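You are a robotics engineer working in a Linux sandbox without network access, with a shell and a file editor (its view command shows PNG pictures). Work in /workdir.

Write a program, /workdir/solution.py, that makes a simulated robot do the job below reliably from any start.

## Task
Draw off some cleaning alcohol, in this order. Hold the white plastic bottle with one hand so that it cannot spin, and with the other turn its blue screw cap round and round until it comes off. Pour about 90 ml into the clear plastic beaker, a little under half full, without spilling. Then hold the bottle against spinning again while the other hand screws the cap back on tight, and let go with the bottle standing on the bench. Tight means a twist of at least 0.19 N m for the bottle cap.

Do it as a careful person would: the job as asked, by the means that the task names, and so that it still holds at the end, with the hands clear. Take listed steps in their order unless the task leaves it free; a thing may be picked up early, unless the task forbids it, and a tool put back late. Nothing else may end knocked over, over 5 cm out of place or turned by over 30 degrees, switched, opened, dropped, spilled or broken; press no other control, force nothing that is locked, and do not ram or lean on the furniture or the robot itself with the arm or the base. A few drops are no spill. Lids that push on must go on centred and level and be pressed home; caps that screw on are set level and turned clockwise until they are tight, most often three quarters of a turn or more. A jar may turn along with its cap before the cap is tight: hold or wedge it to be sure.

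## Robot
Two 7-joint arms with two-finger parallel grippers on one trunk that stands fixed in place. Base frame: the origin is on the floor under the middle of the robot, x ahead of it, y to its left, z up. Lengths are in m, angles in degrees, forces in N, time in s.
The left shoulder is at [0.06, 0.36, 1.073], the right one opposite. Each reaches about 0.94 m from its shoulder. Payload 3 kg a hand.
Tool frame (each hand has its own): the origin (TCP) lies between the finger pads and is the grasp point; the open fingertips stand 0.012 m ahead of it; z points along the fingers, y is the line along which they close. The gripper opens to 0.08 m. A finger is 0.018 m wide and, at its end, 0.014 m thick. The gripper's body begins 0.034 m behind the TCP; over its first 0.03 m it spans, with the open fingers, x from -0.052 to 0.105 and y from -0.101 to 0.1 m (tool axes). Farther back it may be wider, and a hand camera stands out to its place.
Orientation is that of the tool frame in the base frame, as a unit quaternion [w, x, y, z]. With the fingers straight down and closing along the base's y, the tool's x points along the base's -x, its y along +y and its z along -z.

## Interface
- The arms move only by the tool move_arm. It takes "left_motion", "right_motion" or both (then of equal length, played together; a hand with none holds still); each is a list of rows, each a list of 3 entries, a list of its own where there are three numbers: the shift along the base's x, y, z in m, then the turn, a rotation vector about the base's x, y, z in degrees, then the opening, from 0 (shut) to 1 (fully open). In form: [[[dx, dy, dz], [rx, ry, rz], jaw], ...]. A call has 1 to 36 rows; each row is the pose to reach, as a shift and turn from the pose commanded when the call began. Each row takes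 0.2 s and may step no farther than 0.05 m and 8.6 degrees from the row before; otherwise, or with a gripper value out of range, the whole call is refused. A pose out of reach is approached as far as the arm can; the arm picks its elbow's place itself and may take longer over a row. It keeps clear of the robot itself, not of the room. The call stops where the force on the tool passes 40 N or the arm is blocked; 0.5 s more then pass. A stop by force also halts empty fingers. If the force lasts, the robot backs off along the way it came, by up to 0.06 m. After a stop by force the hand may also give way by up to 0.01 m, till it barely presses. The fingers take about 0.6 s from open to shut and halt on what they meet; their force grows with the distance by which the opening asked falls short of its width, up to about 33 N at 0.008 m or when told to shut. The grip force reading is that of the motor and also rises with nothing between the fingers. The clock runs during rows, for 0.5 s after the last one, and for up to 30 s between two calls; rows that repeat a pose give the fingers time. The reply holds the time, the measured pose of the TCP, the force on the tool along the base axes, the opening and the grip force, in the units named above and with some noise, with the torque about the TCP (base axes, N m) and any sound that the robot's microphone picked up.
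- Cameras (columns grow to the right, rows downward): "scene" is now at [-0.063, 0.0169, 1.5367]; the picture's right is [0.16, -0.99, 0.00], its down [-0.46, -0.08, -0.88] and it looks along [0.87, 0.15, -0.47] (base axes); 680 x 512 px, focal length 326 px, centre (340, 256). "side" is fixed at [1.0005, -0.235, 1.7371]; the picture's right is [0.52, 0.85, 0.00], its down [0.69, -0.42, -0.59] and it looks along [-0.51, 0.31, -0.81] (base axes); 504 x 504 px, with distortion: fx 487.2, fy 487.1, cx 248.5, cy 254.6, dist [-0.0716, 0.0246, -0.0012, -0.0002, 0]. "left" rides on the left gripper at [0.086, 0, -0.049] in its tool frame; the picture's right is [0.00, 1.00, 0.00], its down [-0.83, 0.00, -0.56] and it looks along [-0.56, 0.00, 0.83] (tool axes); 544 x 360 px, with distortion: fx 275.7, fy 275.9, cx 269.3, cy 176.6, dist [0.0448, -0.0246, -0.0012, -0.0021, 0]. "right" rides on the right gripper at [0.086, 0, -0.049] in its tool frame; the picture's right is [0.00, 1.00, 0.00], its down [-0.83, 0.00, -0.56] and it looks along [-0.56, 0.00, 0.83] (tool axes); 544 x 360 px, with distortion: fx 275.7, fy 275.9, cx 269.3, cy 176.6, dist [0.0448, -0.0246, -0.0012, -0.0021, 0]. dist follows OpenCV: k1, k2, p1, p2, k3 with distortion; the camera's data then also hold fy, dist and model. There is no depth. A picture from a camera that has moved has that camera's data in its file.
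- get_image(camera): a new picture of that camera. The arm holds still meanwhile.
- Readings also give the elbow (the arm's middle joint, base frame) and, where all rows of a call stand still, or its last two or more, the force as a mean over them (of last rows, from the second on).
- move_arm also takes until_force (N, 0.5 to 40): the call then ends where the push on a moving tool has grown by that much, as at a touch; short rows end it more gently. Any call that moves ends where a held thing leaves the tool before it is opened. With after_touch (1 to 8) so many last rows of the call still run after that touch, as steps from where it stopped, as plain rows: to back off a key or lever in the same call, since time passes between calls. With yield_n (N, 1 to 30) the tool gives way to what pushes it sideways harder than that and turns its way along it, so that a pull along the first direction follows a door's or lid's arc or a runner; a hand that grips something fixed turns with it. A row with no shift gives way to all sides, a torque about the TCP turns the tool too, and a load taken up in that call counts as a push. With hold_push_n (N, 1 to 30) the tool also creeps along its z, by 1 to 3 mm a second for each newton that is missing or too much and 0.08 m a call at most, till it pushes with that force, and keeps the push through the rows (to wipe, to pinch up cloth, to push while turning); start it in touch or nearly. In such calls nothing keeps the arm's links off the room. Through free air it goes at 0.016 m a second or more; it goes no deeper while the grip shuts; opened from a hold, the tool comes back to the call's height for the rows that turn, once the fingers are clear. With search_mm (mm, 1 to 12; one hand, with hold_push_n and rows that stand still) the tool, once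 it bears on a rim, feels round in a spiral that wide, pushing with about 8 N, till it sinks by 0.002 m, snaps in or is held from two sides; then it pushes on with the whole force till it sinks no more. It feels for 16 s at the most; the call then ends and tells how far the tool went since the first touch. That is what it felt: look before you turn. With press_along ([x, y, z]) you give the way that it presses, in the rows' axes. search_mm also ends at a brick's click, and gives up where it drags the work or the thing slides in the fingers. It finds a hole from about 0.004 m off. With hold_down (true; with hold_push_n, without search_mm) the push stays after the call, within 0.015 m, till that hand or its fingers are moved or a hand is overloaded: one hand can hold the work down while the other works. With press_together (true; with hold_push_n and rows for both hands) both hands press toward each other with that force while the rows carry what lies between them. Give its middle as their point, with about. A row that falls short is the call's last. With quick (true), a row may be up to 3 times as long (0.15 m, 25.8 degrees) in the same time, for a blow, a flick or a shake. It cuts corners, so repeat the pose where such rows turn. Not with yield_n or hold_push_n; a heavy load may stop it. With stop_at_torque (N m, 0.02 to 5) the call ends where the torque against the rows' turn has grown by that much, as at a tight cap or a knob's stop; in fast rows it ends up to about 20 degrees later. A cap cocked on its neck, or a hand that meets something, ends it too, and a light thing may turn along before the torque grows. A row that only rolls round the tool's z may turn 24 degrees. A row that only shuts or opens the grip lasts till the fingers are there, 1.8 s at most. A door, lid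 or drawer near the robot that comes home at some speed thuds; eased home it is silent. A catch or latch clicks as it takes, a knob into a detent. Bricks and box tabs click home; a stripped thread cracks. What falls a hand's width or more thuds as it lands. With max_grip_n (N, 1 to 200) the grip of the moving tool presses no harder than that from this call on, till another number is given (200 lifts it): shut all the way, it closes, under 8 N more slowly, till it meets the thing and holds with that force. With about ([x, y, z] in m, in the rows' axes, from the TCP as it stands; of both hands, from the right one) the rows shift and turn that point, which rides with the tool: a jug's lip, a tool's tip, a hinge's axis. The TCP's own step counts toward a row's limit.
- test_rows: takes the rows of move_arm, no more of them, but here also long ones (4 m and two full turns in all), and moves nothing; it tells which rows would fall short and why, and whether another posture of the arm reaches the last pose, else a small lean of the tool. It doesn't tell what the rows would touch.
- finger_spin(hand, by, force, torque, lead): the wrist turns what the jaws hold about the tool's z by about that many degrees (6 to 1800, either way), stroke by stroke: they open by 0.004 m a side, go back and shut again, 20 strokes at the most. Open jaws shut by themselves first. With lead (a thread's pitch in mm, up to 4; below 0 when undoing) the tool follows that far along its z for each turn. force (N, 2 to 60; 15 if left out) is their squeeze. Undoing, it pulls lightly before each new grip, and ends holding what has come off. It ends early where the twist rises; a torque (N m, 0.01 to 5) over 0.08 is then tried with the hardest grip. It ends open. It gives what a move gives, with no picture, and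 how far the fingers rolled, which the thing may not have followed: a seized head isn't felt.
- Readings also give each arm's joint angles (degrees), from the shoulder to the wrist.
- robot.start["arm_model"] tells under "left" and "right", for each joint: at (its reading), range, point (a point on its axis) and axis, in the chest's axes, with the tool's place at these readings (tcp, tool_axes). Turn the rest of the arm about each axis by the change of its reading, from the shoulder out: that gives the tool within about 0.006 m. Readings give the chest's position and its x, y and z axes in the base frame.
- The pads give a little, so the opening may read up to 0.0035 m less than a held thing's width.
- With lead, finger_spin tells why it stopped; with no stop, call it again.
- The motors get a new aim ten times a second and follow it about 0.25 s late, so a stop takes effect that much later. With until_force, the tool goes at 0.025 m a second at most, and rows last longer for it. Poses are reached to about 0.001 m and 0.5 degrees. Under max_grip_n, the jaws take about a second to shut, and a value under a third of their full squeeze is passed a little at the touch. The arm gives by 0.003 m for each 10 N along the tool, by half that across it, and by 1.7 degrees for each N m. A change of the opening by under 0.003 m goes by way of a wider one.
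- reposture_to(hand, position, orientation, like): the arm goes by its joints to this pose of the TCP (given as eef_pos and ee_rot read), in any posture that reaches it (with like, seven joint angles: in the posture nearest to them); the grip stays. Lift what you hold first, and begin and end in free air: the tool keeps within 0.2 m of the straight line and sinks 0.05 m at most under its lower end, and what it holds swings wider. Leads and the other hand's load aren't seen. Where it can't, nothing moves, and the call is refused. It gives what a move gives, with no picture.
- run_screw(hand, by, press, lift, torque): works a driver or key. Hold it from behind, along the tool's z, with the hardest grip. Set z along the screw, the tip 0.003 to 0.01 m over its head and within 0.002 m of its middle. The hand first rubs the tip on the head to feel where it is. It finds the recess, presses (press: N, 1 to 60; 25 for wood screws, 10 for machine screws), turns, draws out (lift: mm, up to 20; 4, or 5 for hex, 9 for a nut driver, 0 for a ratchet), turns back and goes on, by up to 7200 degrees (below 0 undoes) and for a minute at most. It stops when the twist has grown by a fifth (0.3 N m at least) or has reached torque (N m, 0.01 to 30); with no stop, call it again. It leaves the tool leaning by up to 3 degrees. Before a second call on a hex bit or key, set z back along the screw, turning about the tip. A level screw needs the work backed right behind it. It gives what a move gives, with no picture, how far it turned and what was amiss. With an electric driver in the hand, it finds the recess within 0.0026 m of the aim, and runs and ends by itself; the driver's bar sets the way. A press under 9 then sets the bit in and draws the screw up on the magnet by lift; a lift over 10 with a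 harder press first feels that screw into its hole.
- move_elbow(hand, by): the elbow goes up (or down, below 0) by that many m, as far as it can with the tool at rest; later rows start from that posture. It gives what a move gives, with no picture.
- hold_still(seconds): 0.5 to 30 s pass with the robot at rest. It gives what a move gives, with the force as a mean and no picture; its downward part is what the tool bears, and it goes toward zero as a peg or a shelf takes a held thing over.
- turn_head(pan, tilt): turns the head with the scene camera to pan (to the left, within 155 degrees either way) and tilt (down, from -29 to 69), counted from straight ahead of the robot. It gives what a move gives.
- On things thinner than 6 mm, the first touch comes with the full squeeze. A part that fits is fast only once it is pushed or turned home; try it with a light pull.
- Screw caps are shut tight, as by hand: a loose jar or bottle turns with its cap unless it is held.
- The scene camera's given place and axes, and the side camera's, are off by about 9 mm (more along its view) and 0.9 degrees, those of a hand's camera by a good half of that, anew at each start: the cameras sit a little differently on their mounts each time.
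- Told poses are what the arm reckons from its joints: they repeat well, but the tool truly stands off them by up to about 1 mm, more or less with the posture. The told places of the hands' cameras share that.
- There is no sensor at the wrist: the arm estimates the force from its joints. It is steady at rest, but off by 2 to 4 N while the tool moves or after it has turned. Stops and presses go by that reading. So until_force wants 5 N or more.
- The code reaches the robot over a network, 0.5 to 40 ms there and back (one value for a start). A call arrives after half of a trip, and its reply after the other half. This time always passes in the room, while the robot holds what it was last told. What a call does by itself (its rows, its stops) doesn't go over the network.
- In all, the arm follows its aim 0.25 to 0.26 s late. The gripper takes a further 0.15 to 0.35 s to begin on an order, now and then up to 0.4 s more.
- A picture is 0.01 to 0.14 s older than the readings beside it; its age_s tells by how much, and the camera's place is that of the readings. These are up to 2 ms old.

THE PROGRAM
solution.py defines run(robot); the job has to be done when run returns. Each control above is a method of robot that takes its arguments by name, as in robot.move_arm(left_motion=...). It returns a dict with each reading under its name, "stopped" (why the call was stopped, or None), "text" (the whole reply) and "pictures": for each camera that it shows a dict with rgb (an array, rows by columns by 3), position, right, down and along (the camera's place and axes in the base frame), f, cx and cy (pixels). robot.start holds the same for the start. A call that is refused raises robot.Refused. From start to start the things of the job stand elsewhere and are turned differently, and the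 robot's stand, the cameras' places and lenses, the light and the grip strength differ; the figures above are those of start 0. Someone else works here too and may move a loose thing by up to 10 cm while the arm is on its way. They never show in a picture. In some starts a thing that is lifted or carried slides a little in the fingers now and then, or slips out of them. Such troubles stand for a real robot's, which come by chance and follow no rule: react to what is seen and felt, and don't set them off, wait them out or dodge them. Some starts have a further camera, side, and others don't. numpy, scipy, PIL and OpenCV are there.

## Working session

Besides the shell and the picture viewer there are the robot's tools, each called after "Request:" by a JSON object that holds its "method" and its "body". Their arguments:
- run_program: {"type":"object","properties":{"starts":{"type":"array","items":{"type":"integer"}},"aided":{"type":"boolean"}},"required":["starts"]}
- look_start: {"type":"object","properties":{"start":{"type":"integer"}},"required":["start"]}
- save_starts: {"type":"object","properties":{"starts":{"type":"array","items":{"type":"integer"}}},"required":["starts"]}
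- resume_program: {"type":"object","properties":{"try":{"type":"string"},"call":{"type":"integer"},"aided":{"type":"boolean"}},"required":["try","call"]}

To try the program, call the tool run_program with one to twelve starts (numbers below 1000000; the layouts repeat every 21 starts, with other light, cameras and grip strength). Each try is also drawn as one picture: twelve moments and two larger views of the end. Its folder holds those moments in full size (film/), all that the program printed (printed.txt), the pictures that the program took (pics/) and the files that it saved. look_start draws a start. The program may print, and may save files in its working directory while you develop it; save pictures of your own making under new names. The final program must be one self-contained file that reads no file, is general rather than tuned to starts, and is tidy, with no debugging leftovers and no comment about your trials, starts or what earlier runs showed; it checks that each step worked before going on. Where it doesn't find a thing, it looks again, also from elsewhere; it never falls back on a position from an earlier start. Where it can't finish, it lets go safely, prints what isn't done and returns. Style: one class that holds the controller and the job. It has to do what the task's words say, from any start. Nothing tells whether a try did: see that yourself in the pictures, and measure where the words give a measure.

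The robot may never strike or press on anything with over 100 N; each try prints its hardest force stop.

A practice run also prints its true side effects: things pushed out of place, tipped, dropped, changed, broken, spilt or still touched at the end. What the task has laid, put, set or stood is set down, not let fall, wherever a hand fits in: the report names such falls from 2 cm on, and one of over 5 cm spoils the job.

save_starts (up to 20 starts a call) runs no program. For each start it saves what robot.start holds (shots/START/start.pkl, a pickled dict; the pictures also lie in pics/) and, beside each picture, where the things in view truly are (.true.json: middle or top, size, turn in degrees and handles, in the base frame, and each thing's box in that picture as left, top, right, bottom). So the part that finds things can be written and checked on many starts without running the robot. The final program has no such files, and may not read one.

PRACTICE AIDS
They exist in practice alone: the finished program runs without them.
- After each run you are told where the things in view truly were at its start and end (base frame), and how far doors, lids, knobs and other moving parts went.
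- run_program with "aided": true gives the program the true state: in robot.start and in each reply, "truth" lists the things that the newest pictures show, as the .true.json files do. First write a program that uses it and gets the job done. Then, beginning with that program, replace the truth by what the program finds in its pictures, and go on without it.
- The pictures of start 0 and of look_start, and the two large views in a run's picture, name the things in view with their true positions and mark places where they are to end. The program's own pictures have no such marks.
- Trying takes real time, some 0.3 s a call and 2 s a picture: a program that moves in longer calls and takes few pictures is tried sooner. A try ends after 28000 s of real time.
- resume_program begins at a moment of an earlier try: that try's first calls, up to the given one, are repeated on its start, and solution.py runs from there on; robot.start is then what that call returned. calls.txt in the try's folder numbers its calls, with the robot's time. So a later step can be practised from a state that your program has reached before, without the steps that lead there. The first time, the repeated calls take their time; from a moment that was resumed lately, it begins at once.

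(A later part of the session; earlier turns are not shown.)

```bash
cd /workdir && wc -l src/*.py dev/*.py && cat src/a_head.py src/b_geom.py
```

```text
   59 src/a_head.py
   49 src/b_geom.py
  138 src/c_vision.py
  146 src/d_fit.py
  109 src/e_arm.py
  604 src/f_job.py
    4 src/z_run.py
   85 dev/base.py
   39 dev/dbg.py
   22 dev/e1.py
   10 dev/e10.py
    7 dev/e11.py
   25 dev/e2.py
   32 dev/e3.py
   26 dev/e4.py
   25 dev/e5.py
   23 dev/e6.py
   13 dev/e7.py
   25 dev/e8.py
    5 dev/e9.py
    6 dev/ed.py
   60 dev/fake.py
   10 dev/fitik.py
   13 dev/mont.py
   47 dev/off.py
    9 dev/summ.py
   17 dev/t1.py
    6 dev/t2.py
   13 dev/t3.py
   18 dev/t4.py
 1645 total
"""Draw off 90 ml of cleaning alcohol: uncap the bottle, pour into the beaker, cap it again."""
from itertools import combinations, product
from types import SimpleNamespace

import cv2
import numpy as np
from scipy import ndimage, optimize
from scipy.spatial.transform import Rotation

SIDE = {"left": 1, "right": -1}
OTHER = {"left": "right", "right": "left"}
UP = np.array([0.0, 0.0, 1.0])
AREA = ((0.42, 1.16), (-0.56, 0.56))  # x and y ranges of the bench that the arms can work on
CELL = 0.005  # mesh of the bench map
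FLAT, TALL = 0.024, 0.10  # heights allowed for the other things on the bench
CAMERA = np.array([0.086, 0.0, -0.049])  # place of a hand's camera in its tool frame
CAMERA_LEAN = 34.2  # degrees between its view and the fingers

# The things are solids of revolution. Each part is a convex profile of (radius, height)
# pairs, with the colour measure in which it stands out.
BODY = ("white", [(0, 0), (0.025, 0), (0.029, 0.005), (0.029, 0.099), (0.0275, 0.105), (0.0135, 0.1265)])
RING = ("blue", [(0, 0.129), (0.0157, 0.129), (0.0157, 0.1305)])
CAP = ("blue", [(0, 0), (0.016, 0), (0.016, 0.015), (0.015, 0.016), (0, 0.016)])
CAP_SEAT = 0.1347  # height of the shut cap's lower edge
CAP_ON = ("blue", [(r, h + CAP_SEAT) for r, h in CAP[1]])
BEAKER = ("haze", [(0, 0), (0.030, 0), (0.031, 0.080), (0, 0.080)])
BOTTLE_HEIGHT, RING_HEIGHT = 0.148, 0.130
BEAKER_BORE, BEAKER_FLOOR = 0.029, 0.006
BULK = {"bottle": (0.029, 0.152), "beaker": (0.033, 0.081), "cap": (0.017, 0.017)}  # radius, height
THREAD_PITCH_MM = 3.0
WANTED_ML = 90.0
ML_PER_DEGREE = 8.5  # what leaves the bottle as it is tilted further
TIGHT_NM = 0.30

HOLD_HEIGHT = 0.062  # of the grip on the bottle; keeps that hand's camera under the turning hand
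CAP_GRIP = 0.0135  # of the TCP over the cap's lower edge
POUR_HEIGHT = 0.121  # of the TCP over the bench while pouring
SIGHT_HEIGHT = 0.21  # of the TCP over the bench for sighting and carrying the cap
REACH_FROM_ABOVE = 0.735  # from a shoulder along the bench, with the fingers straight down
FREE_HEIGHT = 0.28  # over the bench, from where an arm may change its posture
LIFTS = (0.018, 0.042, 0.105)  # heights at which the bottle may be carried
STAND_OFF = 0.085  # of the TCP from the bottle before it goes in

# Balls (x, y, z, radius in the tool frame) that stand for the gripper's body, its camera and the last link.
HAND_BALLS = np.array(
    [(0, y, -0.060, 0.026) for y in (-0.075, -0.045, -0.015, 0.015, 0.045, 0.075)]
    + [(0, y, -0.082, 0.030) for y in (-0.072, -0.035, 0.035, 0.072)]
    + [(0, y, -0.050, 0.016) for y in (-0.087, 0.087)]
    + [(0, y, -0.128, 0.030) for y in (-0.06, 0.06)]
    + [(0.093, 0, -0.060, 0.025), (0.052, 0, -0.070, 0.016), (-0.030, 0, -0.080, 0.024)]
    + [(0, 0, z, 0.048) for z in (-0.125, -0.165, -0.205, -0.245)])
# Postures (degrees) from which poses are solved: hand from above, and from the side with either wrist.
FROM_ABOVE = np.radians([[0, 0, 0, 107, 0, 72, -45]])
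FROM_SIDE = np.radians([[-swivel, 10, swivel, 120, 120 * way, 60, 30 * way] for way in (1, -1) for swivel in (-45, 0, 45)])
# Poses of the left hand for looking over the bench (x, y, z, bearing, pitch, roll); the right one mirrors them.
SURVEY = [(0.52, 0.22, 1.22, -15, 88, -180), (0.62, 0.16, 1.21, -25, 80, -140), (0.72, 0.21, 1.20, -5, 75, -80),
          (0.80, 0.28, 1.20, 0, 48, -20), (0.74, 0.15, 1.20, -15, 50, 0)]
PARK = (0.42, 0.40, 1.25, 0, 90, -150)
HOPELESS = 1000.0  # cost of a move that cannot be made


# ---------------------------------------------------------------- geometry

def unit(v):
    return v / np.maximum(np.linalg.norm(v, axis=-1, keepdims=True), 1e-9)


def aim(bearing, pitch, roll=0.0):
    """Tool axes with the fingers at this bearing and pitch (down); at roll 0 the camera is on top."""
    angles = np.stack(np.broadcast_arrays(bearing, 90.0 + np.asarray(pitch), 180.0 + np.asarray(roll)), -1)
    return Rotation.from_euler("ZYZ", angles, degrees=True).as_matrix()


def turn_between(start, end):
    """Rotation vector (radians, base axes) that takes one set of axes to another."""
    return Rotation.from_matrix(end @ np.swapaxes(start, -1, -2)).as_rotvec()


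def lattice(*axes):
    return np.stack(np.meshgrid(*axes, indexing="ij"), -1)


def choices(*axes):
    """All combinations of these values, one a row; an axis may itself consist of rows."""
    return np.array([np.hstack(row) for row in product(*axes)], float)


def bearing_of(way):
    return np.degrees(np.arctan2(way[..., 1], way[..., 0]))


def heading(bearing):
    return aim(bearing, 0.0)[..., 2]


def at_height(position, z):
    return position * [1, 1, 0] + np.asarray(z)[..., None] * UP


def apart(a, b):
    """Distance along the bench."""
    return np.linalg.norm((a - b)[..., :2], axis=-1)


def mirrored(hand, pose):
    """The pose of either hand for (x, y, z, bearing, pitch, roll) of the left one."""
    x, y, z, bearing, pitch, roll = pose
    return np.array([x, SIDE[hand] * y, z]), aim(SIDE[hand] * bearing, pitch, SIDE[hand] * roll)
```

```bash
cd /workdir && cat src/f_job.py src/z_run.py
```

```text
class AlcoholJob:
    """Controls the two arms through the job. A step that goes wrong raises RuntimeError and is begun anew."""

    def __init__(self, robot):
        self.robot = robot
        self.reading = robot.start
        self.arms = {hand: make_arm(robot.start, hand) for hand in SIDE}
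        self.opening = {hand: 0.08 for hand in SIDE}
        self.mats = self.mounts = self.bench = None  # found by the first survey
        self.to_edge = self.to_clutter = None  # distances over the bench map
        self.place = {}  # feet of the things that stand on the bench
        self.grip = None  # how the bottle is held
        self.cap_hand = None  # the hand that holds the loose cap
        self.capped = True
        self.dry_roll = 76.0  # nothing more is expected to flow before this tilt

    # ------------------------------------------------------------ moving

    def pose(self, hand):
        quaternion = np.roll(self.reading[f"{hand}_ee_rot"], -1)
        return np.array(self.reading[f"{hand}_eef_pos"]), Rotation.from_quat(quaternion).as_matrix()

    def posture(self, hand):
        return np.radians([self.reading[f"{hand}_joint angles"]])

    def holds(self, hand, diameter):
        return abs(self.reading[f"{hand}_gripper_width"] - (diameter - 0.0015)) < 0.003

    def follow(self, hand, poses, **options):
        """Plays one row for each pose. Gives why it was stopped, if it was."""
        for first in range(0, len(poses), 36):
            position, axes = self.pose(hand)
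            rows = [[(p - position).tolist(), np.degrees(turn_between(axes, a)).tolist(), self.opening[hand] / 0.08]
                    for p, a in poses[first:first + 36]]
            self.reading = self.robot.move_arm(**{f"{hand}_motion": rows}, **options)
            if self.reading["stopped"]:
                return self.reading["stopped"]
        return None

    def move(self, hand, *poses, pace=1.0):
        """Goes smoothly from pose to pose on straight lines."""
        rows, last = [], self.pose(hand)
        for pose in poses:
            count = strides(last, pose, 0.026 * pace, 4.8 * pace) + 1
            rows += [between(last, pose, (1 - np.cos(np.pi * k / count)) / 2) for k in range(1, count + 1)]
            last = pose
        stopped = self.follow(hand, rows + [last])
        if stopped or strides(self.pose(hand), last, 0.006, 2.5) > 1:
            raise RuntimeError(f"the {hand} hand didn't get there ({stopped or 'it fell short'})")
        if strides(self.pose(hand), last, 0.0008, 0.5) > 1:
            self.follow(hand, [last, last])

    def jaws(self, hand, *openings):
        for self.opening[hand] in openings:
            row = [[0, 0, 0], [0, 0, 0], self.opening[hand] / 0.08]
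            self.reading = self.robot.move_arm(**{f"{hand}_motion": [row, row]})

    def touch_down(self, hand, depth):
        """Lowers the hand slowly till what it holds bears on something. Tells whether it does."""
        position, axes = self.pose(hand)
        return bool(self.follow(hand, [(position - UP * d, axes) for d in np.arange(0.0008, depth, 0.0008)], until_force=6))

    def rise(self, hand):
        position, axes = self.pose(hand)
        if position[2] < self.bench + FREE_HEIGHT - 0.01:
            self.move(hand, (at_height(position, self.bench + FREE_HEIGHT), axes))

    def travel(self, hand, pose, posture=None):
        """Goes by the joints to a pose in free air, in legs that stay high over the bench."""
        arm = self.arms[hand]
        if posture is None:
            posture = seeded(arm, FROM_ABOVE, pose[0][None], pose[1])[0]
        self.rise(hand)
        start = self.posture(hand)
        legs = 1 + int(np.degrees(np.abs(posture - start)[0, :6].max()) / 50)
        for leg in range(1, legs + 1):
            via = start + (posture - start) * leg / legs
            position, axes = (part[0] for part in forward(arm, via)[:2])
            centres, radii = arm_balls(arm, via, HAND_BALLS)
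            lowest = min(position[2] - 0.04, (centres[0, :, 2] - radii)[centres[0, :, 0] > AREA[0][0]].min(initial=9))
            position, axes = pose if leg == legs else (position + UP * max(0, self.bench + 0.22 - lowest), axes)
            self.reading = self.robot.reposture_to(
                hand=hand, position=position.tolist(), orientation=np.roll(Rotation.from_matrix(axes).as_quat(), 1).tolist(),
                like=np.degrees(solve(arm, via, position, axes, 8)[0]).tolist())
        if strides(self.pose(hand), pose, 0.01, 3) > 1:
            raise RuntimeError(f"the {hand} arm didn't reach its posture")

    def park(self, hand):
        if strides(self.pose(hand), mirrored(hand, PARK), 0.02, 5) > 1:
            self.travel(hand, mirrored(hand, PARK))

    # ------------------------------------------------------------ seeing

    def picture(self, hand):
        view = make_view(hand, self.robot.get_image(camera=hand)["pictures"][hand])
        view.tool = (*self.pose(hand), self.reading[f"{hand}_gripper_width"])
        return view

    def develop(self, view):
        add_colours(view, self.mats[view.hand])
        remount(view, self.mounts[view.hand])
        view.hidden = finger_mask(view, *view.tool)
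        return view

    def look(self, hand):
        return self.develop(self.picture(hand))

    def parts(self, name):
        return {"bottle": (BODY, CAP_ON if self.capped else RING), "beaker": (BEAKER,), "cap": (CAP,)}[name]

    def survey(self, shift):
        """Looks over the bench with both hands, finds the things of the job and maps the rest."""
        views = []
        for hand in SIDE:
            for number, pose in enumerate(SURVEY):
                position, axes = mirrored(hand, pose)
                go = self.travel if number == 0 and self.mounts else self.move
                go(hand, (position + shift, axes))
                views.append(self.picture(hand))
        if self.mounts is None:
            self.mats = {hand: mat_colour([view for view in views if view.hand == hand]) for hand in SIDE}
            for view in views:
                add_colours(view, self.mats[view.hand])
            self.mounts, self.bench = calibrate(views)
        views = [self.develop(view) for view in views]
        for name in ("bottle", "beaker") if self.capped else ("bottle", "beaker", "cap"):
            foot, score = find(views, self.parts(name), np.array([0.8, 0.0, self.bench]), 0.48)
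            DEBUG("survey", name, foot, score)
            if score < 0.23:
                raise RuntimeError(f"the {name} isn't seen standing on the bench")
            self.place[name] = foot
            views = [without(view, self.parts(name), foot) for view in views]
        top, heights = map_bench(views, self.bench)
        self.to_edge = CELL * (ndimage.distance_transform_edt(top) - ndimage.distance_transform_edt(~top))
        self.to_clutter = {height: CELL * ndimage.distance_transform_edt(heights < height) for height in (FLAT, TALL)}

    def confirm(self, name, view):
        """Checks that a thing still stands where it was, and notes its place more exactly."""
        before = self.place[name]
        foot, score = find([view], self.parts(name)[:1], before, 0.02)
        DEBUG("confirm", name, foot, score)
        if score < 0.2 or apart(foot, before) > 0.012:
            foot, score = find([view], self.parts(name)[:1], before, 0.13)
            DEBUG("confirm wide", name, foot, score)
            if score > 0.3:
                self.place[name] = foot
            raise RuntimeError(f"the {name} is no longer where it was")
        self.place[name] = foot

    def sight(self, hand, part, foot):
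        """The foot of a small upright part, from two looks from opposite sides whose errors cancel."""
        position = at_height(foot, self.bench + SIGHT_HEIGHT)
        bearing = bearing_of(foot - self.arms[hand].points[0])
        rolls = [(position, aim(bearing, 90, -SIDE[hand] * roll)) for roll in np.linspace(45, 225, 10)]
        self.travel(hand, (at_height(foot, self.bench + FREE_HEIGHT), rolls[0][1]))
        self.move(hand, rolls[0])
        views = [self.look(hand)]
        self.follow(hand, [(self.pose(hand)[0], self.pose(hand)[1] @ rolls[0][1].T @ axes) for _, axes in rolls[1:]])
        self.move(hand, rolls[-1])
        views.append(self.look(hand))
        found, score = find(views, (part,), foot, 0.015, free_height=True)
        DEBUG("sight", foot, found, score, [find([v], (part,), foot, 0.015) for v in views])
        if score < 0.2:
            raise RuntimeError("the cap or the neck isn't seen from above")
        return found

    def see_bottle_in_hand(self, guesses):
        """The lie of the held bottle that best fits a picture from its hand."""
        hand = self.grip.hand
        view, (position, axes) = self.look(hand), self.pose(hand)

        def score(lies, grain):
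            feet = on_bottle(lies, 0.0)
            return outline_score([view], (BODY, RING), position + feet @ axes.T, (on_bottle(lies, 1.0) - feet) @ axes.T, grain)

        lie, fit = climb(score, guesses, [0.003, 0.001, 0.003, 0.06], 0.003)
        DEBUG("in hand", lie[:3] * 1000, np.degrees(lie[3]), fit)
        return lie

    def check_grip(self):
        """Notes how the bottle lies in the fingers now. Tells whether it has slid too far to go on."""
        grip = self.grip
        if not self.holds(grip.hand, 0.058):
            return True
        slides = choices(np.arange(-0.045, 0.0091, 0.003), [0], np.arange(-0.018, 0.0331, 0.003), np.arange(-4, 5) * 0.09)
        slide = self.see_bottle_in_hand(grip.first_seen + slides) - grip.first_seen
        grip.lie = upright_lie(grip.height) + slide
        return np.linalg.norm(slide[:3]) > 0.008 or abs(slide[3]) > np.radians(6)

    def require_grip(self):
        if self.check_grip():
            raise RuntimeError("the bottle has slid in the fingers")

    # ------------------------------------------------------------ planning

    def room(self, points, ignore):
        """Distance of points from the things on the bench."""
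        cells, over = map_cell(points), points[..., 2] - self.bench
        prisms = [(distance[cells], height) for height, distance in self.to_clutter.items()]
        prisms += [(apart(points, foot) - BULK[name][0], BULK[name][1]) for name, foot in self.place.items() if name not in ignore]
        return np.min([np.hypot(np.maximum(beside, 0), np.maximum(over - height, 0)) for beside, height in prisms], 0)

    def rehearse(self, hand, postures, path, tool_balls, ignore=("bottle",), other_arm=None):
        """Follows many paths in thought. Gives their costs by the worst moment, and the postures at their ends."""
        arm, cost = self.arms[hand], 0.0
        count = max(len(np.atleast_2d(position)) for position, _ in path)
        postures = np.broadcast_to(postures, (count, 7))
        for start, end in zip(path, path[1:]):
            steps = strides(start, end, 0.03, 12)
            for step in range(1, steps + 1):
                position, axes = between(start, end, step / steps)
                before, postures = postures, solve(arm, postures, position, axes, 3)
                tcp, reached, joints, _ = forward(arm, postures)
                miss = np.linalg.norm(tcp - position, axis=-1) + 0.1 * np.abs(reached - axes).max((1, 2))
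                stretch = np.linalg.norm(joints[:, 5] - joints[:, 0], axis=-1)
                to_limit = np.degrees(np.minimum(postures - arm.limits[0], arm.limits[1] - postures).min(1))
                centres, radii = arm_balls(arm, postures, tool_balls)
                off_bench = np.hypot(np.maximum(-self.to_edge[map_cell(centres)] - 0.01, 0),
                                     np.maximum(centres[..., 2] - self.bench, 0)) - radii
                now = (HOPELESS * (miss > 0.002) + shortfall(to_limit, 4, 20) + shortfall(-stretch, -0.709, -0.67)
                       + shortfall(stretch, 0.27, 0.35) + shortfall(-np.degrees(np.abs(postures - before).max(1)), -35, -15)
                       + shortfall(joints[:, 3, 2] - joints[:, 0, 2], -0.03, 0.08)
                       + shortfall(arm.side * joints[:, 3, 1], 0.08, 0.22)
                       + shortfall(off_bench[:, len(tool_balls) - len(HAND_BALLS):].min(1), 0.005, 0.012)
                       + 2 * shortfall(off_bench[:, len(tool_balls):].min(1), 0.012, 0.035)
                       + 2 * shortfall((self.room(centres, ignore) - radii).min(1), 0.004, 0.03))
                if other_arm is not None:
                    now += shortfall(gap_between(centres, radii, *other_arm), 0.03, 0.07)
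                cost = np.maximum(cost, now)
        return cost, postures

    def balls_of(self, hand, posture):
        centres, radii = arm_balls(self.arms[hand], np.atleast_2d(posture), gripper_balls(0.058, HOLD_HEIGHT))
        return centres[0], radii

    def free_spots(self, room, ignore):
        spots = choices(np.arange(0.5, 0.86, 0.025), np.arange(-0.4, 0.41, 0.025), [self.bench])
        return spots[(self.to_edge[map_cell(spots)] > 0.06) & (self.room(spots, ignore) > room)]

    def grip_path(self, position, axes):
        """From free air down in front of the bottle and in."""
        back = -heading(bearing_of(axes[..., 2]))
        return [(at_height(position + (STAND_OFF + 0.04) * back, self.bench + FREE_HEIGHT), axes),
                (position + STAND_OFF * back, axes), (position, axes)]

    def plan_grips(self, hand, feet, heights):
        """Ways to take the bottle from the side, were it at any of these feet."""
        options = choices(feet, np.arange(-75, 76, 15), heights, FROM_SIDE)
        feet, heights = options[:, :3], options[:, 4]
        bearings = bearing_of(feet - self.arms[hand].points[0]) + options[:, 3]
        path = self.grip_path(feet + heights[:, None] * UP, aim(bearings, 0.0))
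        start = seeded(self.arms[hand], options[:, 5:], *path[0])
        cost, end = self.rehearse(hand, start, path, gripper_balls(0.08))
        return feasible(cost + 0.1 * np.abs(end[:, 2]), hand=[hand] * len(cost), foot=feet, bearing=bearings,
                        height=heights, start=start, end=end)

    def carry_path(self, start, lie, foot, bearing, lift):
        """Up, across and down till the bottle stands upright on foot."""
        lean = np.degrees(lie[3])
        axes = aim(bearing, np.clip(lean, -3, 3) - lean)
        end = foot - axes @ on_bottle(lie, 0.0)
        high = end[..., 2] + lift
        return [start, (at_height(start[0], np.maximum(start[0][2], high)), start[1]), (at_height(end, high), axes), (end, axes)]

    def plan_carries(self, hand, posture, lie, feet):
        """Ways to set the held bottle down at any of these feet and withdraw."""
        start = tuple(part[0] for part in forward(self.arms[hand], np.atleast_2d(posture))[:2])
        options = choices(feet, np.arange(-75, 76, 15), LIFTS)
        bearings = bearing_of(start[1][:, 2]) + options[:, 3]
        path = self.carry_path(start, lie, options[:, :3], bearings, options[:, 4])
< truncated lines 273-319 >
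...nce, pitch, roll = options[:, :4].T
        lines, axes = self.sight_lines(bearing, distance), aim(bearing, pitch, roll)
        position = lines[:, -1] - axes @ CAMERA
        path = [(at_height(self.sight_lines(bearing, 0.42)[:, -1] - axes @ CAMERA, self.bench + FREE_HEIGHT), axes), (position, axes)]
        start = seeded(arm, options[:, 4:], *path[0])
        cost, _ = self.rehearse(hand, start, path, gripper_balls(0.08), (), other_arm)
        cost += shortfall(gap_between(lines, np.zeros(12), *other_arm), 0.018, 0.05) + 4 * distance + 0.3 * (roll == 0)
        return feasible(cost, high=list(zip(*path[0])), low=list(zip(*path[1])), start=start)

    def plan_watched_pour(self):
        """The best pour from the present grip that the other hand can watch, and how; else None twice."""
        hand = self.grip.hand
        for plan in self.plan_pours(hand, self.posture(hand))[:30]:
            plan.path = self.pour_path(self.pose(hand), self.grip.lie, plan.style, plan.lift)
            half_way = self.rehearse(hand, plan.end, plan.path[:3:-1], HAND_BALLS)[1]
            swept = zip(self.balls_of(hand, half_way), self.balls_of(hand, plan.end))
            watches = self.plan_watches(OTHER[hand], [np.concatenate(part) for part in swept])
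            if watches:
                return plan, watches[0]
        return None, None

    def plan_stations(self, hand, feet):
        """Ways for this hand to hold the bottle at any of these feet while the other one works the cap."""
        shoulder = self.arms[OTHER[hand]].points[0]
        feet = feet[apart(feet, shoulder) < REACH_FROM_ABOVE]
        if not len(feet) or apart(self.place.get("cap", shoulder), shoulder) > REACH_FROM_ABOVE:
            return []
        plans = self.plan_grips(hand, feet, [HOLD_HEIGHT])
        for plan in plans:
            plan.cost += 0.5 * shortfall(-apart(plan.foot, shoulder), -REACH_FROM_ABOVE, -0.68)
            plan.cost += 0.5 * shortfall(self.to_edge[map_cell(plan.foot)], 0, 0.11) + 3 * apart(plan.foot, self.place["bottle"])
        plans.sort(key=lambda plan: plan.cost)
        for wrist in (1, -1) if self.to_pour else ():
            alike = [plan for plan in plans if np.sign(plan.end[4]) == wrist]
            pours = self.plan_pours(hand, alike[0].end) if alike else []
            for plan in alike:
                plan.cost += min(pours[0].cost, 4) if pours else 4
        return plans

    # ------------------------------------------------------------ handling the bottle

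    def take_bottle(self, plan):
        hand, axes = plan.hand, aim(plan.bearing, 0.0)
        DEBUG("take", plan)

        def path():
            return self.grip_path(self.place["bottle"] + plan.height * UP, axes)

        self.park(OTHER[hand])
        self.travel(hand, path()[0], plan.start)
        for pose in (between(*path()[:2], 0.4), path()[1]):
            self.move(hand, pose, pace=0.7)
            self.confirm("bottle", self.look(hand))
        self.move(hand, *path()[1:], pace=0.4)
        self.grip = SimpleNamespace(hand=hand, height=plan.height, lie=upright_lie(plan.height), first_seen=None, for_capping=False)
        self.jaws(hand, 0.064, 0.0)
        if not self.holds(hand, 0.058):
            raise RuntimeError("the fingers didn't close on the bottle")
        near = np.arange(-0.009, 0.0091, 0.003)
        seen = self.see_bottle_in_hand(self.grip.lie + choices(near, [0], near, [0]))
        if np.abs(seen - self.grip.lie)[:3].max() > 0.007:
            raise RuntimeError("the bottle isn't in the middle of the fingers")
        self.grip.first_seen = seen
        self.place["bottle"] = at_height(self.pose(hand)[0], self.bench)

    def carry(self, *poses):
        """Moves the bottle gently, with a look at the grip every few centimetres."""
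        hand = self.grip.hand
        for pose in poses:
            start = self.pose(hand)
            legs = strides(start, pose, 0.1, 50)
            for leg in range(1, legs + 1) if strides(start, pose, 0.002, 1) > 1 else ():
                self.move(hand, between(start, pose, leg / legs), pace=0.6)
                self.require_grip()

    def set_down(self, plan):
        hand = self.grip.hand
        self.carry(*self.carry_path(self.pose(hand), self.grip.lie, plan.foot, plan.bearing, plan.lift)[1:3])
        self.lower_bottle(plan.foot, plan.bearing)

    def lower_bottle(self, foot, bearing):
        hand = self.grip.hand
        position, axes = self.carry_path(self.pose(hand), self.grip.lie, foot, bearing, 0.0)[-1]
        self.move(hand, (position + 0.005 * UP, axes), pace=0.4)
        self.place["bottle"] = foot
        if not self.touch_down(hand, 0.012):
            raise RuntimeError("the bottle didn't meet the bench")

    def let_go(self):
        """Opens the fingers little by little, so that the bottle stays put, and withdraws."""
        if self.grip:
            hand, self.grip = self.grip.hand, None
            self.jaws(hand, 0.060, 0.064, 0.08)
            self.move(hand, self.grip_path(*self.pose(hand))[1], pace=0.4)
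            self.rise(hand)

    def fetch(self, cost_here):
        """Carries the bottle to a place that suits both hands, if that is worth it. Tells whether it did."""
        spots = self.free_spots(0.08, ("bottle",))[::2]
        spots = spots[np.abs(spots[:, 1]) < 0.24]
        stations = sorted((plan for hand in SIDE for plan in self.plan_stations(hand, spots)), key=lambda plan: plan.cost)
        feet = np.array(list(dict.fromkeys(tuple(plan.foot) for plan in stations))[:8])
        worth = {tuple(plan.foot): plan.cost for plan in reversed(stations)}
        plans = []
        for hand in SIDE if stations else ():
            for grip in self.plan_grips(hand, [self.place["bottle"]], (HOLD_HEIGHT, 0.085))[:4]:
                plans += [SimpleNamespace(grip=grip, carry=carry, cost=grip.cost + 15 * grip.height + carry.cost + worth[tuple(carry.foot)])
                          for carry in self.plan_carries(hand, grip.end, upright_lie(grip.height), feet)]
        plan = min(plans, key=lambda plan: plan.cost, default=None)
        if plan is None or plan.cost > cost_here:
            return False
        DEBUG("fetch", cost_here, plan.cost, plan.carry)
        self.take_bottle(plan.grip)
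        self.set_down(plan.carry)
        self.let_go()
        return True

    def hold_for_capping(self):
        """Holds the bottle on the bench where the other hand reaches its cap. Gives that other hand."""
        if not (self.grip and self.grip.for_capping):
            self.let_go()
            here = [plan for hand in SIDE for plan in self.plan_stations(hand, self.place["bottle"][None])]
            cost = min([plan.cost for plan in here], default=HOPELESS)
            if cost > 2 and self.fetch(cost):
                here = [plan for hand in SIDE for plan in self.plan_stations(hand, self.place["bottle"][None])]
            self.take_bottle(cheapest(here, "hold the bottle"))
            self.grip.for_capping = True
        return OTHER[self.grip.hand]

    # ------------------------------------------------------------ handling the cap

    def plan_from_above(self, hand, spots):
        """Ways from where this hand is to a cap on any of these spots, clear of the bottle and its hand."""
        position, axes = self.pose(hand)
        options = choices(spots, np.arange(-160, 161, 20))
        turned = axes @ Rotation.from_euler("z", options[:, 3:], degrees=True).as_matrix()
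        path = [(position, axes), (at_height(options[:, :3], position[2]), turned), (options[:, :3] + CAP_GRIP * UP, turned)]
        other_arm = self.balls_of(OTHER[hand], self.posture(OTHER[hand]))
        cost, above = self.rehearse(hand, self.posture(hand), path[:2], gripper_balls(0.05), ("bottle", "cap"))
        cost = np.maximum(cost, self.rehearse(hand, above, path[1:], gripper_balls(0.05), ("cap",), other_arm)[0])
        return feasible(cost + np.abs(options[:, 3]) / 600, foot=options[:, :3], axes=turned)

    def grip_cap(self, hand, foot, axes):
        self.opening[hand] = 0.05
        self.move(hand, (at_height(foot, self.pose(hand)[0][2]), axes), (foot + 0.04 * UP, axes), pace=0.8)
        self.move(hand, (foot + CAP_GRIP * UP, axes), pace=0.25)
        self.jaws(hand, 0.036, 0.0)
        if not self.holds(hand, 0.032):
            raise RuntimeError("the fingers didn't close on the cap")

    def lay_cap_aside(self):
        hand, shoulder = self.cap_hand, self.arms[self.cap_hand].points[0]
        spots = self.free_spots(0.05, ("cap",))
        spots = spots[(apart(spots, shoulder) < REACH_FROM_ABOVE) & (apart(spots, self.pose(hand)[0]) < 0.32)]
        plans = self.plan_from_above(hand, spots)
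        for plan in plans:
            plan.cost += (3 * apart(plan.foot, self.pose(hand)[0]) + shortfall(-apart(plan.foot, shoulder), -REACH_FROM_ABOVE, -0.62)
                          + shortfall(self.to_edge[map_cell(plan.foot)], 0, 0.12)
                          + shortfall(apart(plan.foot, self.place["beaker"]), 0, 0.2))
        plan = cheapest(plans, "lay the cap aside")
        DEBUG("cap spot", plan.foot, plan.cost)
        axes = aim(bearing_of(plan.axes[:, 0]), 90.0)
        self.move(hand, (at_height(plan.foot, self.pose(hand)[0][2]), axes), (plan.foot + (CAP_GRIP + 0.008) * UP, axes), pace=0.8)
        self.touch_down(hand, 0.014)
        self.place["cap"], self.cap_hand = plan.foot, None
        self.jaws(hand, 0.034, 0.038, 0.05)
        self.move(hand, (plan.foot + 0.05 * UP, axes), pace=0.4)
        self.opening[hand] = 0.08
        self.rise(hand)

    # ------------------------------------------------------------ the job

    def uncap(self):
        hand = self.hold_for_capping()
        cap = self.sight(hand, CAP, self.place["bottle"] + CAP_SEAT * UP)
        self.grip_cap(hand, cap, self.pose(hand)[1])
        for _ in range(3):
            self.reading = self.robot.finger_spin(hand=hand, by=-720, force=30, lead=-THREAD_PITCH_MM)
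            if "come off" in (self.reading["stopped"] or ""):
                break
        else:
            raise RuntimeError("the cap didn't come off")
        self.jaws(hand, 0.0)
        position, axes = self.pose(hand)
        self.move(hand, (position + 0.018 * UP, axes), pace=0.25)
        if not self.holds(hand, 0.032):
            raise RuntimeError("the cap slipped out of the fingers")
        self.cap_hand, self.capped = hand, False
        self.move(hand, (at_height(position, self.bench + SIGHT_HEIGHT), axes), pace=0.5)
        self.look(hand)
        self.lay_cap_aside()

    def poured_ml(self, hand):
        view = self.look(hand)
        self.confirm("beaker", view)
        level, strength = liquid_level(view, self.place["beaker"])
        DEBUG("level", level, strength)
        return np.pi * BEAKER_BORE ** 2 * (level - BEAKER_FLOOR) * 1e6 if strength > 0.06 else 0.0

    def pour(self):
        plan, watch = self.plan_watched_pour() if self.grip else (None, None)
        if plan is None or plan.cost > 4:
            self.let_go()
            grips = []
            for hand in SIDE:
                for grip in self.plan_grips(hand, [self.place["bottle"]], [HOLD_HEIGHT]):
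                    if sum(g.hand == hand and g.end[4] * grip.end[4] > 0 for g in grips) < 2:
                        grip.cost += min([plan.cost for plan in self.plan_pours(hand, grip.end)], default=HOPELESS)
                        grips.append(grip)
            self.take_bottle(cheapest([grip for grip in grips if grip.cost < HOPELESS], "pour into the beaker"))
            plan, watch = self.plan_watched_pour()
        if plan is None:
            raise RuntimeError("found no way to watch the beaker while pouring")
        grip, path = self.grip, plan.path
        DEBUG("pour", plan, "watch", watch.cost, watch.low[0], np.degrees(watch.start).round())
        hand, watcher = grip.hand, OTHER[grip.hand]
        home, home_bearing = self.place["bottle"], bearing_of(self.pose(hand)[1][:, 2])

        def tilted(roll):
            return self.pour_pose(grip.lie, plan.style, roll)

        self.travel(watcher, watch.high, watch.start)
        self.confirm("beaker", self.look(watcher))
        self.carry(*path[1:3])
        self.carry(tilted(0), tilted(45))
        self.move(watcher, watch.low, pace=0.8)
        self.poured_ml(watcher)
        self.carry(tilted(65))
        roll = self.dry_roll
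        try:
            while (missing := WANTED_ML - self.poured_ml(watcher)) > 3:
                roll += np.clip(0.8 * missing / ML_PER_DEGREE, 0.4, 4)
                DEBUG("roll", roll, missing)
                if roll > 98:
                    raise RuntimeError("no more liquid is seen to arrive in the beaker")
                self.move(hand, tilted(roll), pace=0.25)
                self.dry_roll = roll - 2
                self.reading = self.robot.hold_still(seconds=3)
                self.require_grip()
        finally:
            self.move(hand, tilted(65), pace=0.6)
            self.reading = self.robot.hold_still(seconds=1.5)
            self.move(hand, tilted(45), pace=0.6)
            self.poured_ml(watcher)
            self.move(watcher, watch.high)
            self.move(hand, tilted(0), pace=0.6)
        self.to_pour = False
        self.require_grip()
        self.carry(path[2])
        self.set_down(SimpleNamespace(foot=home, bearing=home_bearing, lift=plan.lift))
        if np.abs((grip.lie - upright_lie(grip.height)) / [0.002, 1, 0.003, 0.02]).max() > 1:
            self.let_go()

    def recap(self):
        hand = self.hold_for_capping()
        neck = self.sight(hand, RING, self.place["bottle"])
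        cap = at_height(self.sight(hand, CAP, self.place["cap"]), self.bench + 0.0005)
        axes = aim(bearing_of(cheapest(self.plan_from_above(hand, [cap]), "pick up the cap").axes[:, 0]), 90.0)
        self.grip_cap(hand, cap, axes)
        self.look(hand)
        self.move(hand, (cap + (CAP_GRIP + 0.015) * UP, axes), pace=0.3)
        if not self.holds(hand, 0.032):
            raise RuntimeError("the cap slipped out of the fingers")
        self.cap_hand = hand
        high = self.bench + SIGHT_HEIGHT
        self.move(hand, (at_height(cap, high), axes), (at_height(neck, high), axes), pace=0.8)
        self.look(hand)
        self.move(hand, (at_height(neck, self.bench + BOTTLE_HEIGHT + CAP_GRIP + 0.004), axes), pace=0.4)
        self.touch_down(hand, 0.016)
        self.look(OTHER[hand])
        self.cap_hand, self.capped = None, True
        del self.place["cap"]
        self.reading = self.robot.finger_spin(hand=hand, by=720, force=30, torque=TIGHT_NM, lead=THREAD_PITCH_MM)
        self.look(OTHER[hand])
        self.jaws(hand, 0.05)
        self.rise(hand)
        self.park(hand)
        self.let_go()
        self.park(OTHER[hand])

    def run(self):
        self.to_pour = True
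        self.survey(np.zeros(3))
        self.uncap()
        self.pour()
        self.recap()


def run(robot):
    AlcoholJob(robot).run()
```

```bash
cd /workdir && sed -n 268,325p src/f_job.py
```

```text
        """Ways to set the held bottle down at any of these feet and withdraw."""
        start = tuple(part[0] for part in forward(self.arms[hand], np.atleast_2d(posture))[:2])
        options = choices(feet, np.arange(-75, 76, 15), LIFTS)
        bearings = bearing_of(start[1][:, 2]) + options[:, 3]
        path = self.carry_path(start, lie, options[:, :3], bearings, options[:, 4])
        cost, end = self.rehearse(hand, posture, path, gripper_balls(0.058, RING_HEIGHT - lie[0]))
        cost = np.maximum(cost, self.rehearse(hand, end, self.grip_path(*path[-1])[::-1], gripper_balls(0.08))[0])
        return feasible(cost + 15 * options[:, 4] + np.abs(options[:, 3]) / 400, foot=options[:, :3], bearing=bearings, lift=options[:, 4])

    def pour_pose(self, lie, style, tilt):
        """The hand's pose at this tilt of the bottle; from 65 degrees on its lip is just past the beaker's middle.

        The style tells the bearing of the axis that the bottle tilts about, to which side it tilts, by how much
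        the hand comes to lie above it, and how far the hand is swung outward before it begins.
        """
        bearing, way, above, swing = np.moveaxis(style, -1, 0)
        early = max(0.0, 1 - tilt / 45)
        spin = Rotation.from_rotvec(np.multiply.outer(-way * above * (1 - early), [1, 0, 0]), degrees=True).as_matrix()
        bearing = bearing + swing * early
        lip = aim(bearing, 0.0, way * max(tilt, 65)) @ spin @ on_bottle(lie, BOTTLE_HEIGHT - 0.005)
        back = np.interp(tilt, [0, 45, 65], [0.06, 0.04, 0]) * heading(bearing)
        return at_height(self.place["beaker"] - lip - back, self.bench + POUR_HEIGHT), aim(bearing, 0.0, way * tilt) @ spin

    def pour_path(self, start, lie, style, lift):
        """From the bench to beside the beaker, then tilting over it."""
        tilts = [self.pour_pose(lie, style, tilt) for tilt in (0, 45, 65, 96)]
        high = start[0][2] + lift
        return [start, (at_height(start[0], high), start[1]), (at_height(tilts[0][0], high), tilts[0][1])] + tilts

    def plan_pours(self, hand, posture):
        """Ways to pour for a hand that holds the bottle on the bench in this posture."""
        start = tuple(part[0] for part in forward(self.arms[hand], np.atleast_2d(posture))[:2])
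        straight = bearing_of(self.place["beaker"] - self.arms[hand].points[0])
        options = choices(straight + np.arange(-60, 61, 12), (1, -1), (5, 20, 35, 50), (0, 30 * SIDE[hand]), LIFTS)
        style, lift = options[:, :4], options[:, 4]
        balls = gripper_balls(0.058, HOLD_HEIGHT)
        cost, end = self.rehearse(hand, posture, self.pour_path(start, upright_lie(HOLD_HEIGHT), style, lift), balls)
        sight_line = self.sight_lines(bearing_of(self.place["beaker"] - self.arms[OTHER[hand]].points[0]), 0.3)
        cost += 3 * shortfall(gap_between(*arm_balls(self.arms[hand], end, balls), sight_line, np.zeros(12)), -0.11, 0.1)
        return feasible(cost + 15 * lift + (style[:, 2] + np.abs(style[:, 3])) / 300, style=style, lift=lift, end=end)

    def sight_lines(self, bearing, distance):
        """Twelve points from near the beaker to a camera that looks down on it along this bearing."""
        back = -np.asarray(distance)[..., None] * aim(bearing, 35.0)[..., 2]
        return self.place["beaker"] + 0.04 * UP + back[..., None, :] * np.linspace(0.15, 1, 12)[:, None]

    def plan_watches(self, hand, other_arm):
        """Poses from which this hand's camera sees the beaker's wall past the other arm, and poses high above them."""
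        arm = self.arms[hand]
        holds = [(30 + CAMERA_LEAN, 180, *FROM_ABOVE[0])] + [(8, 0, *seed) for seed in FROM_SIDE]
        options = choices(bearing_of(self.place["beaker"] - arm.points[0]) + np.arange(-75, 76, 15), (0.2, 0.25, 0.3, 0.36), holds)
        bearing, distance, pitch, roll = options[:, :4].T
        lines, axes = self.sight_lines(bearing, distance), aim(bearing, pitch, roll)
        position = lines[:, -1] - axes @ CAMERA
        path = [(at_height(self.sight_lines(bearing, 0.42)[:, -1] - axes @ CAMERA, self.bench + FREE_HEIGHT), axes), (position, axes)]
        start = seeded(arm, options[:, 4:], *path[0])
        cost, _ = self.rehearse(hand, start, path, gripper_balls(0.08), (), other_arm)
        cost += shortfall(gap_between(lines, np.zeros(12), *other_arm), 0.018, 0.05) + 4 * distance + 0.3 * (roll == 0)
```

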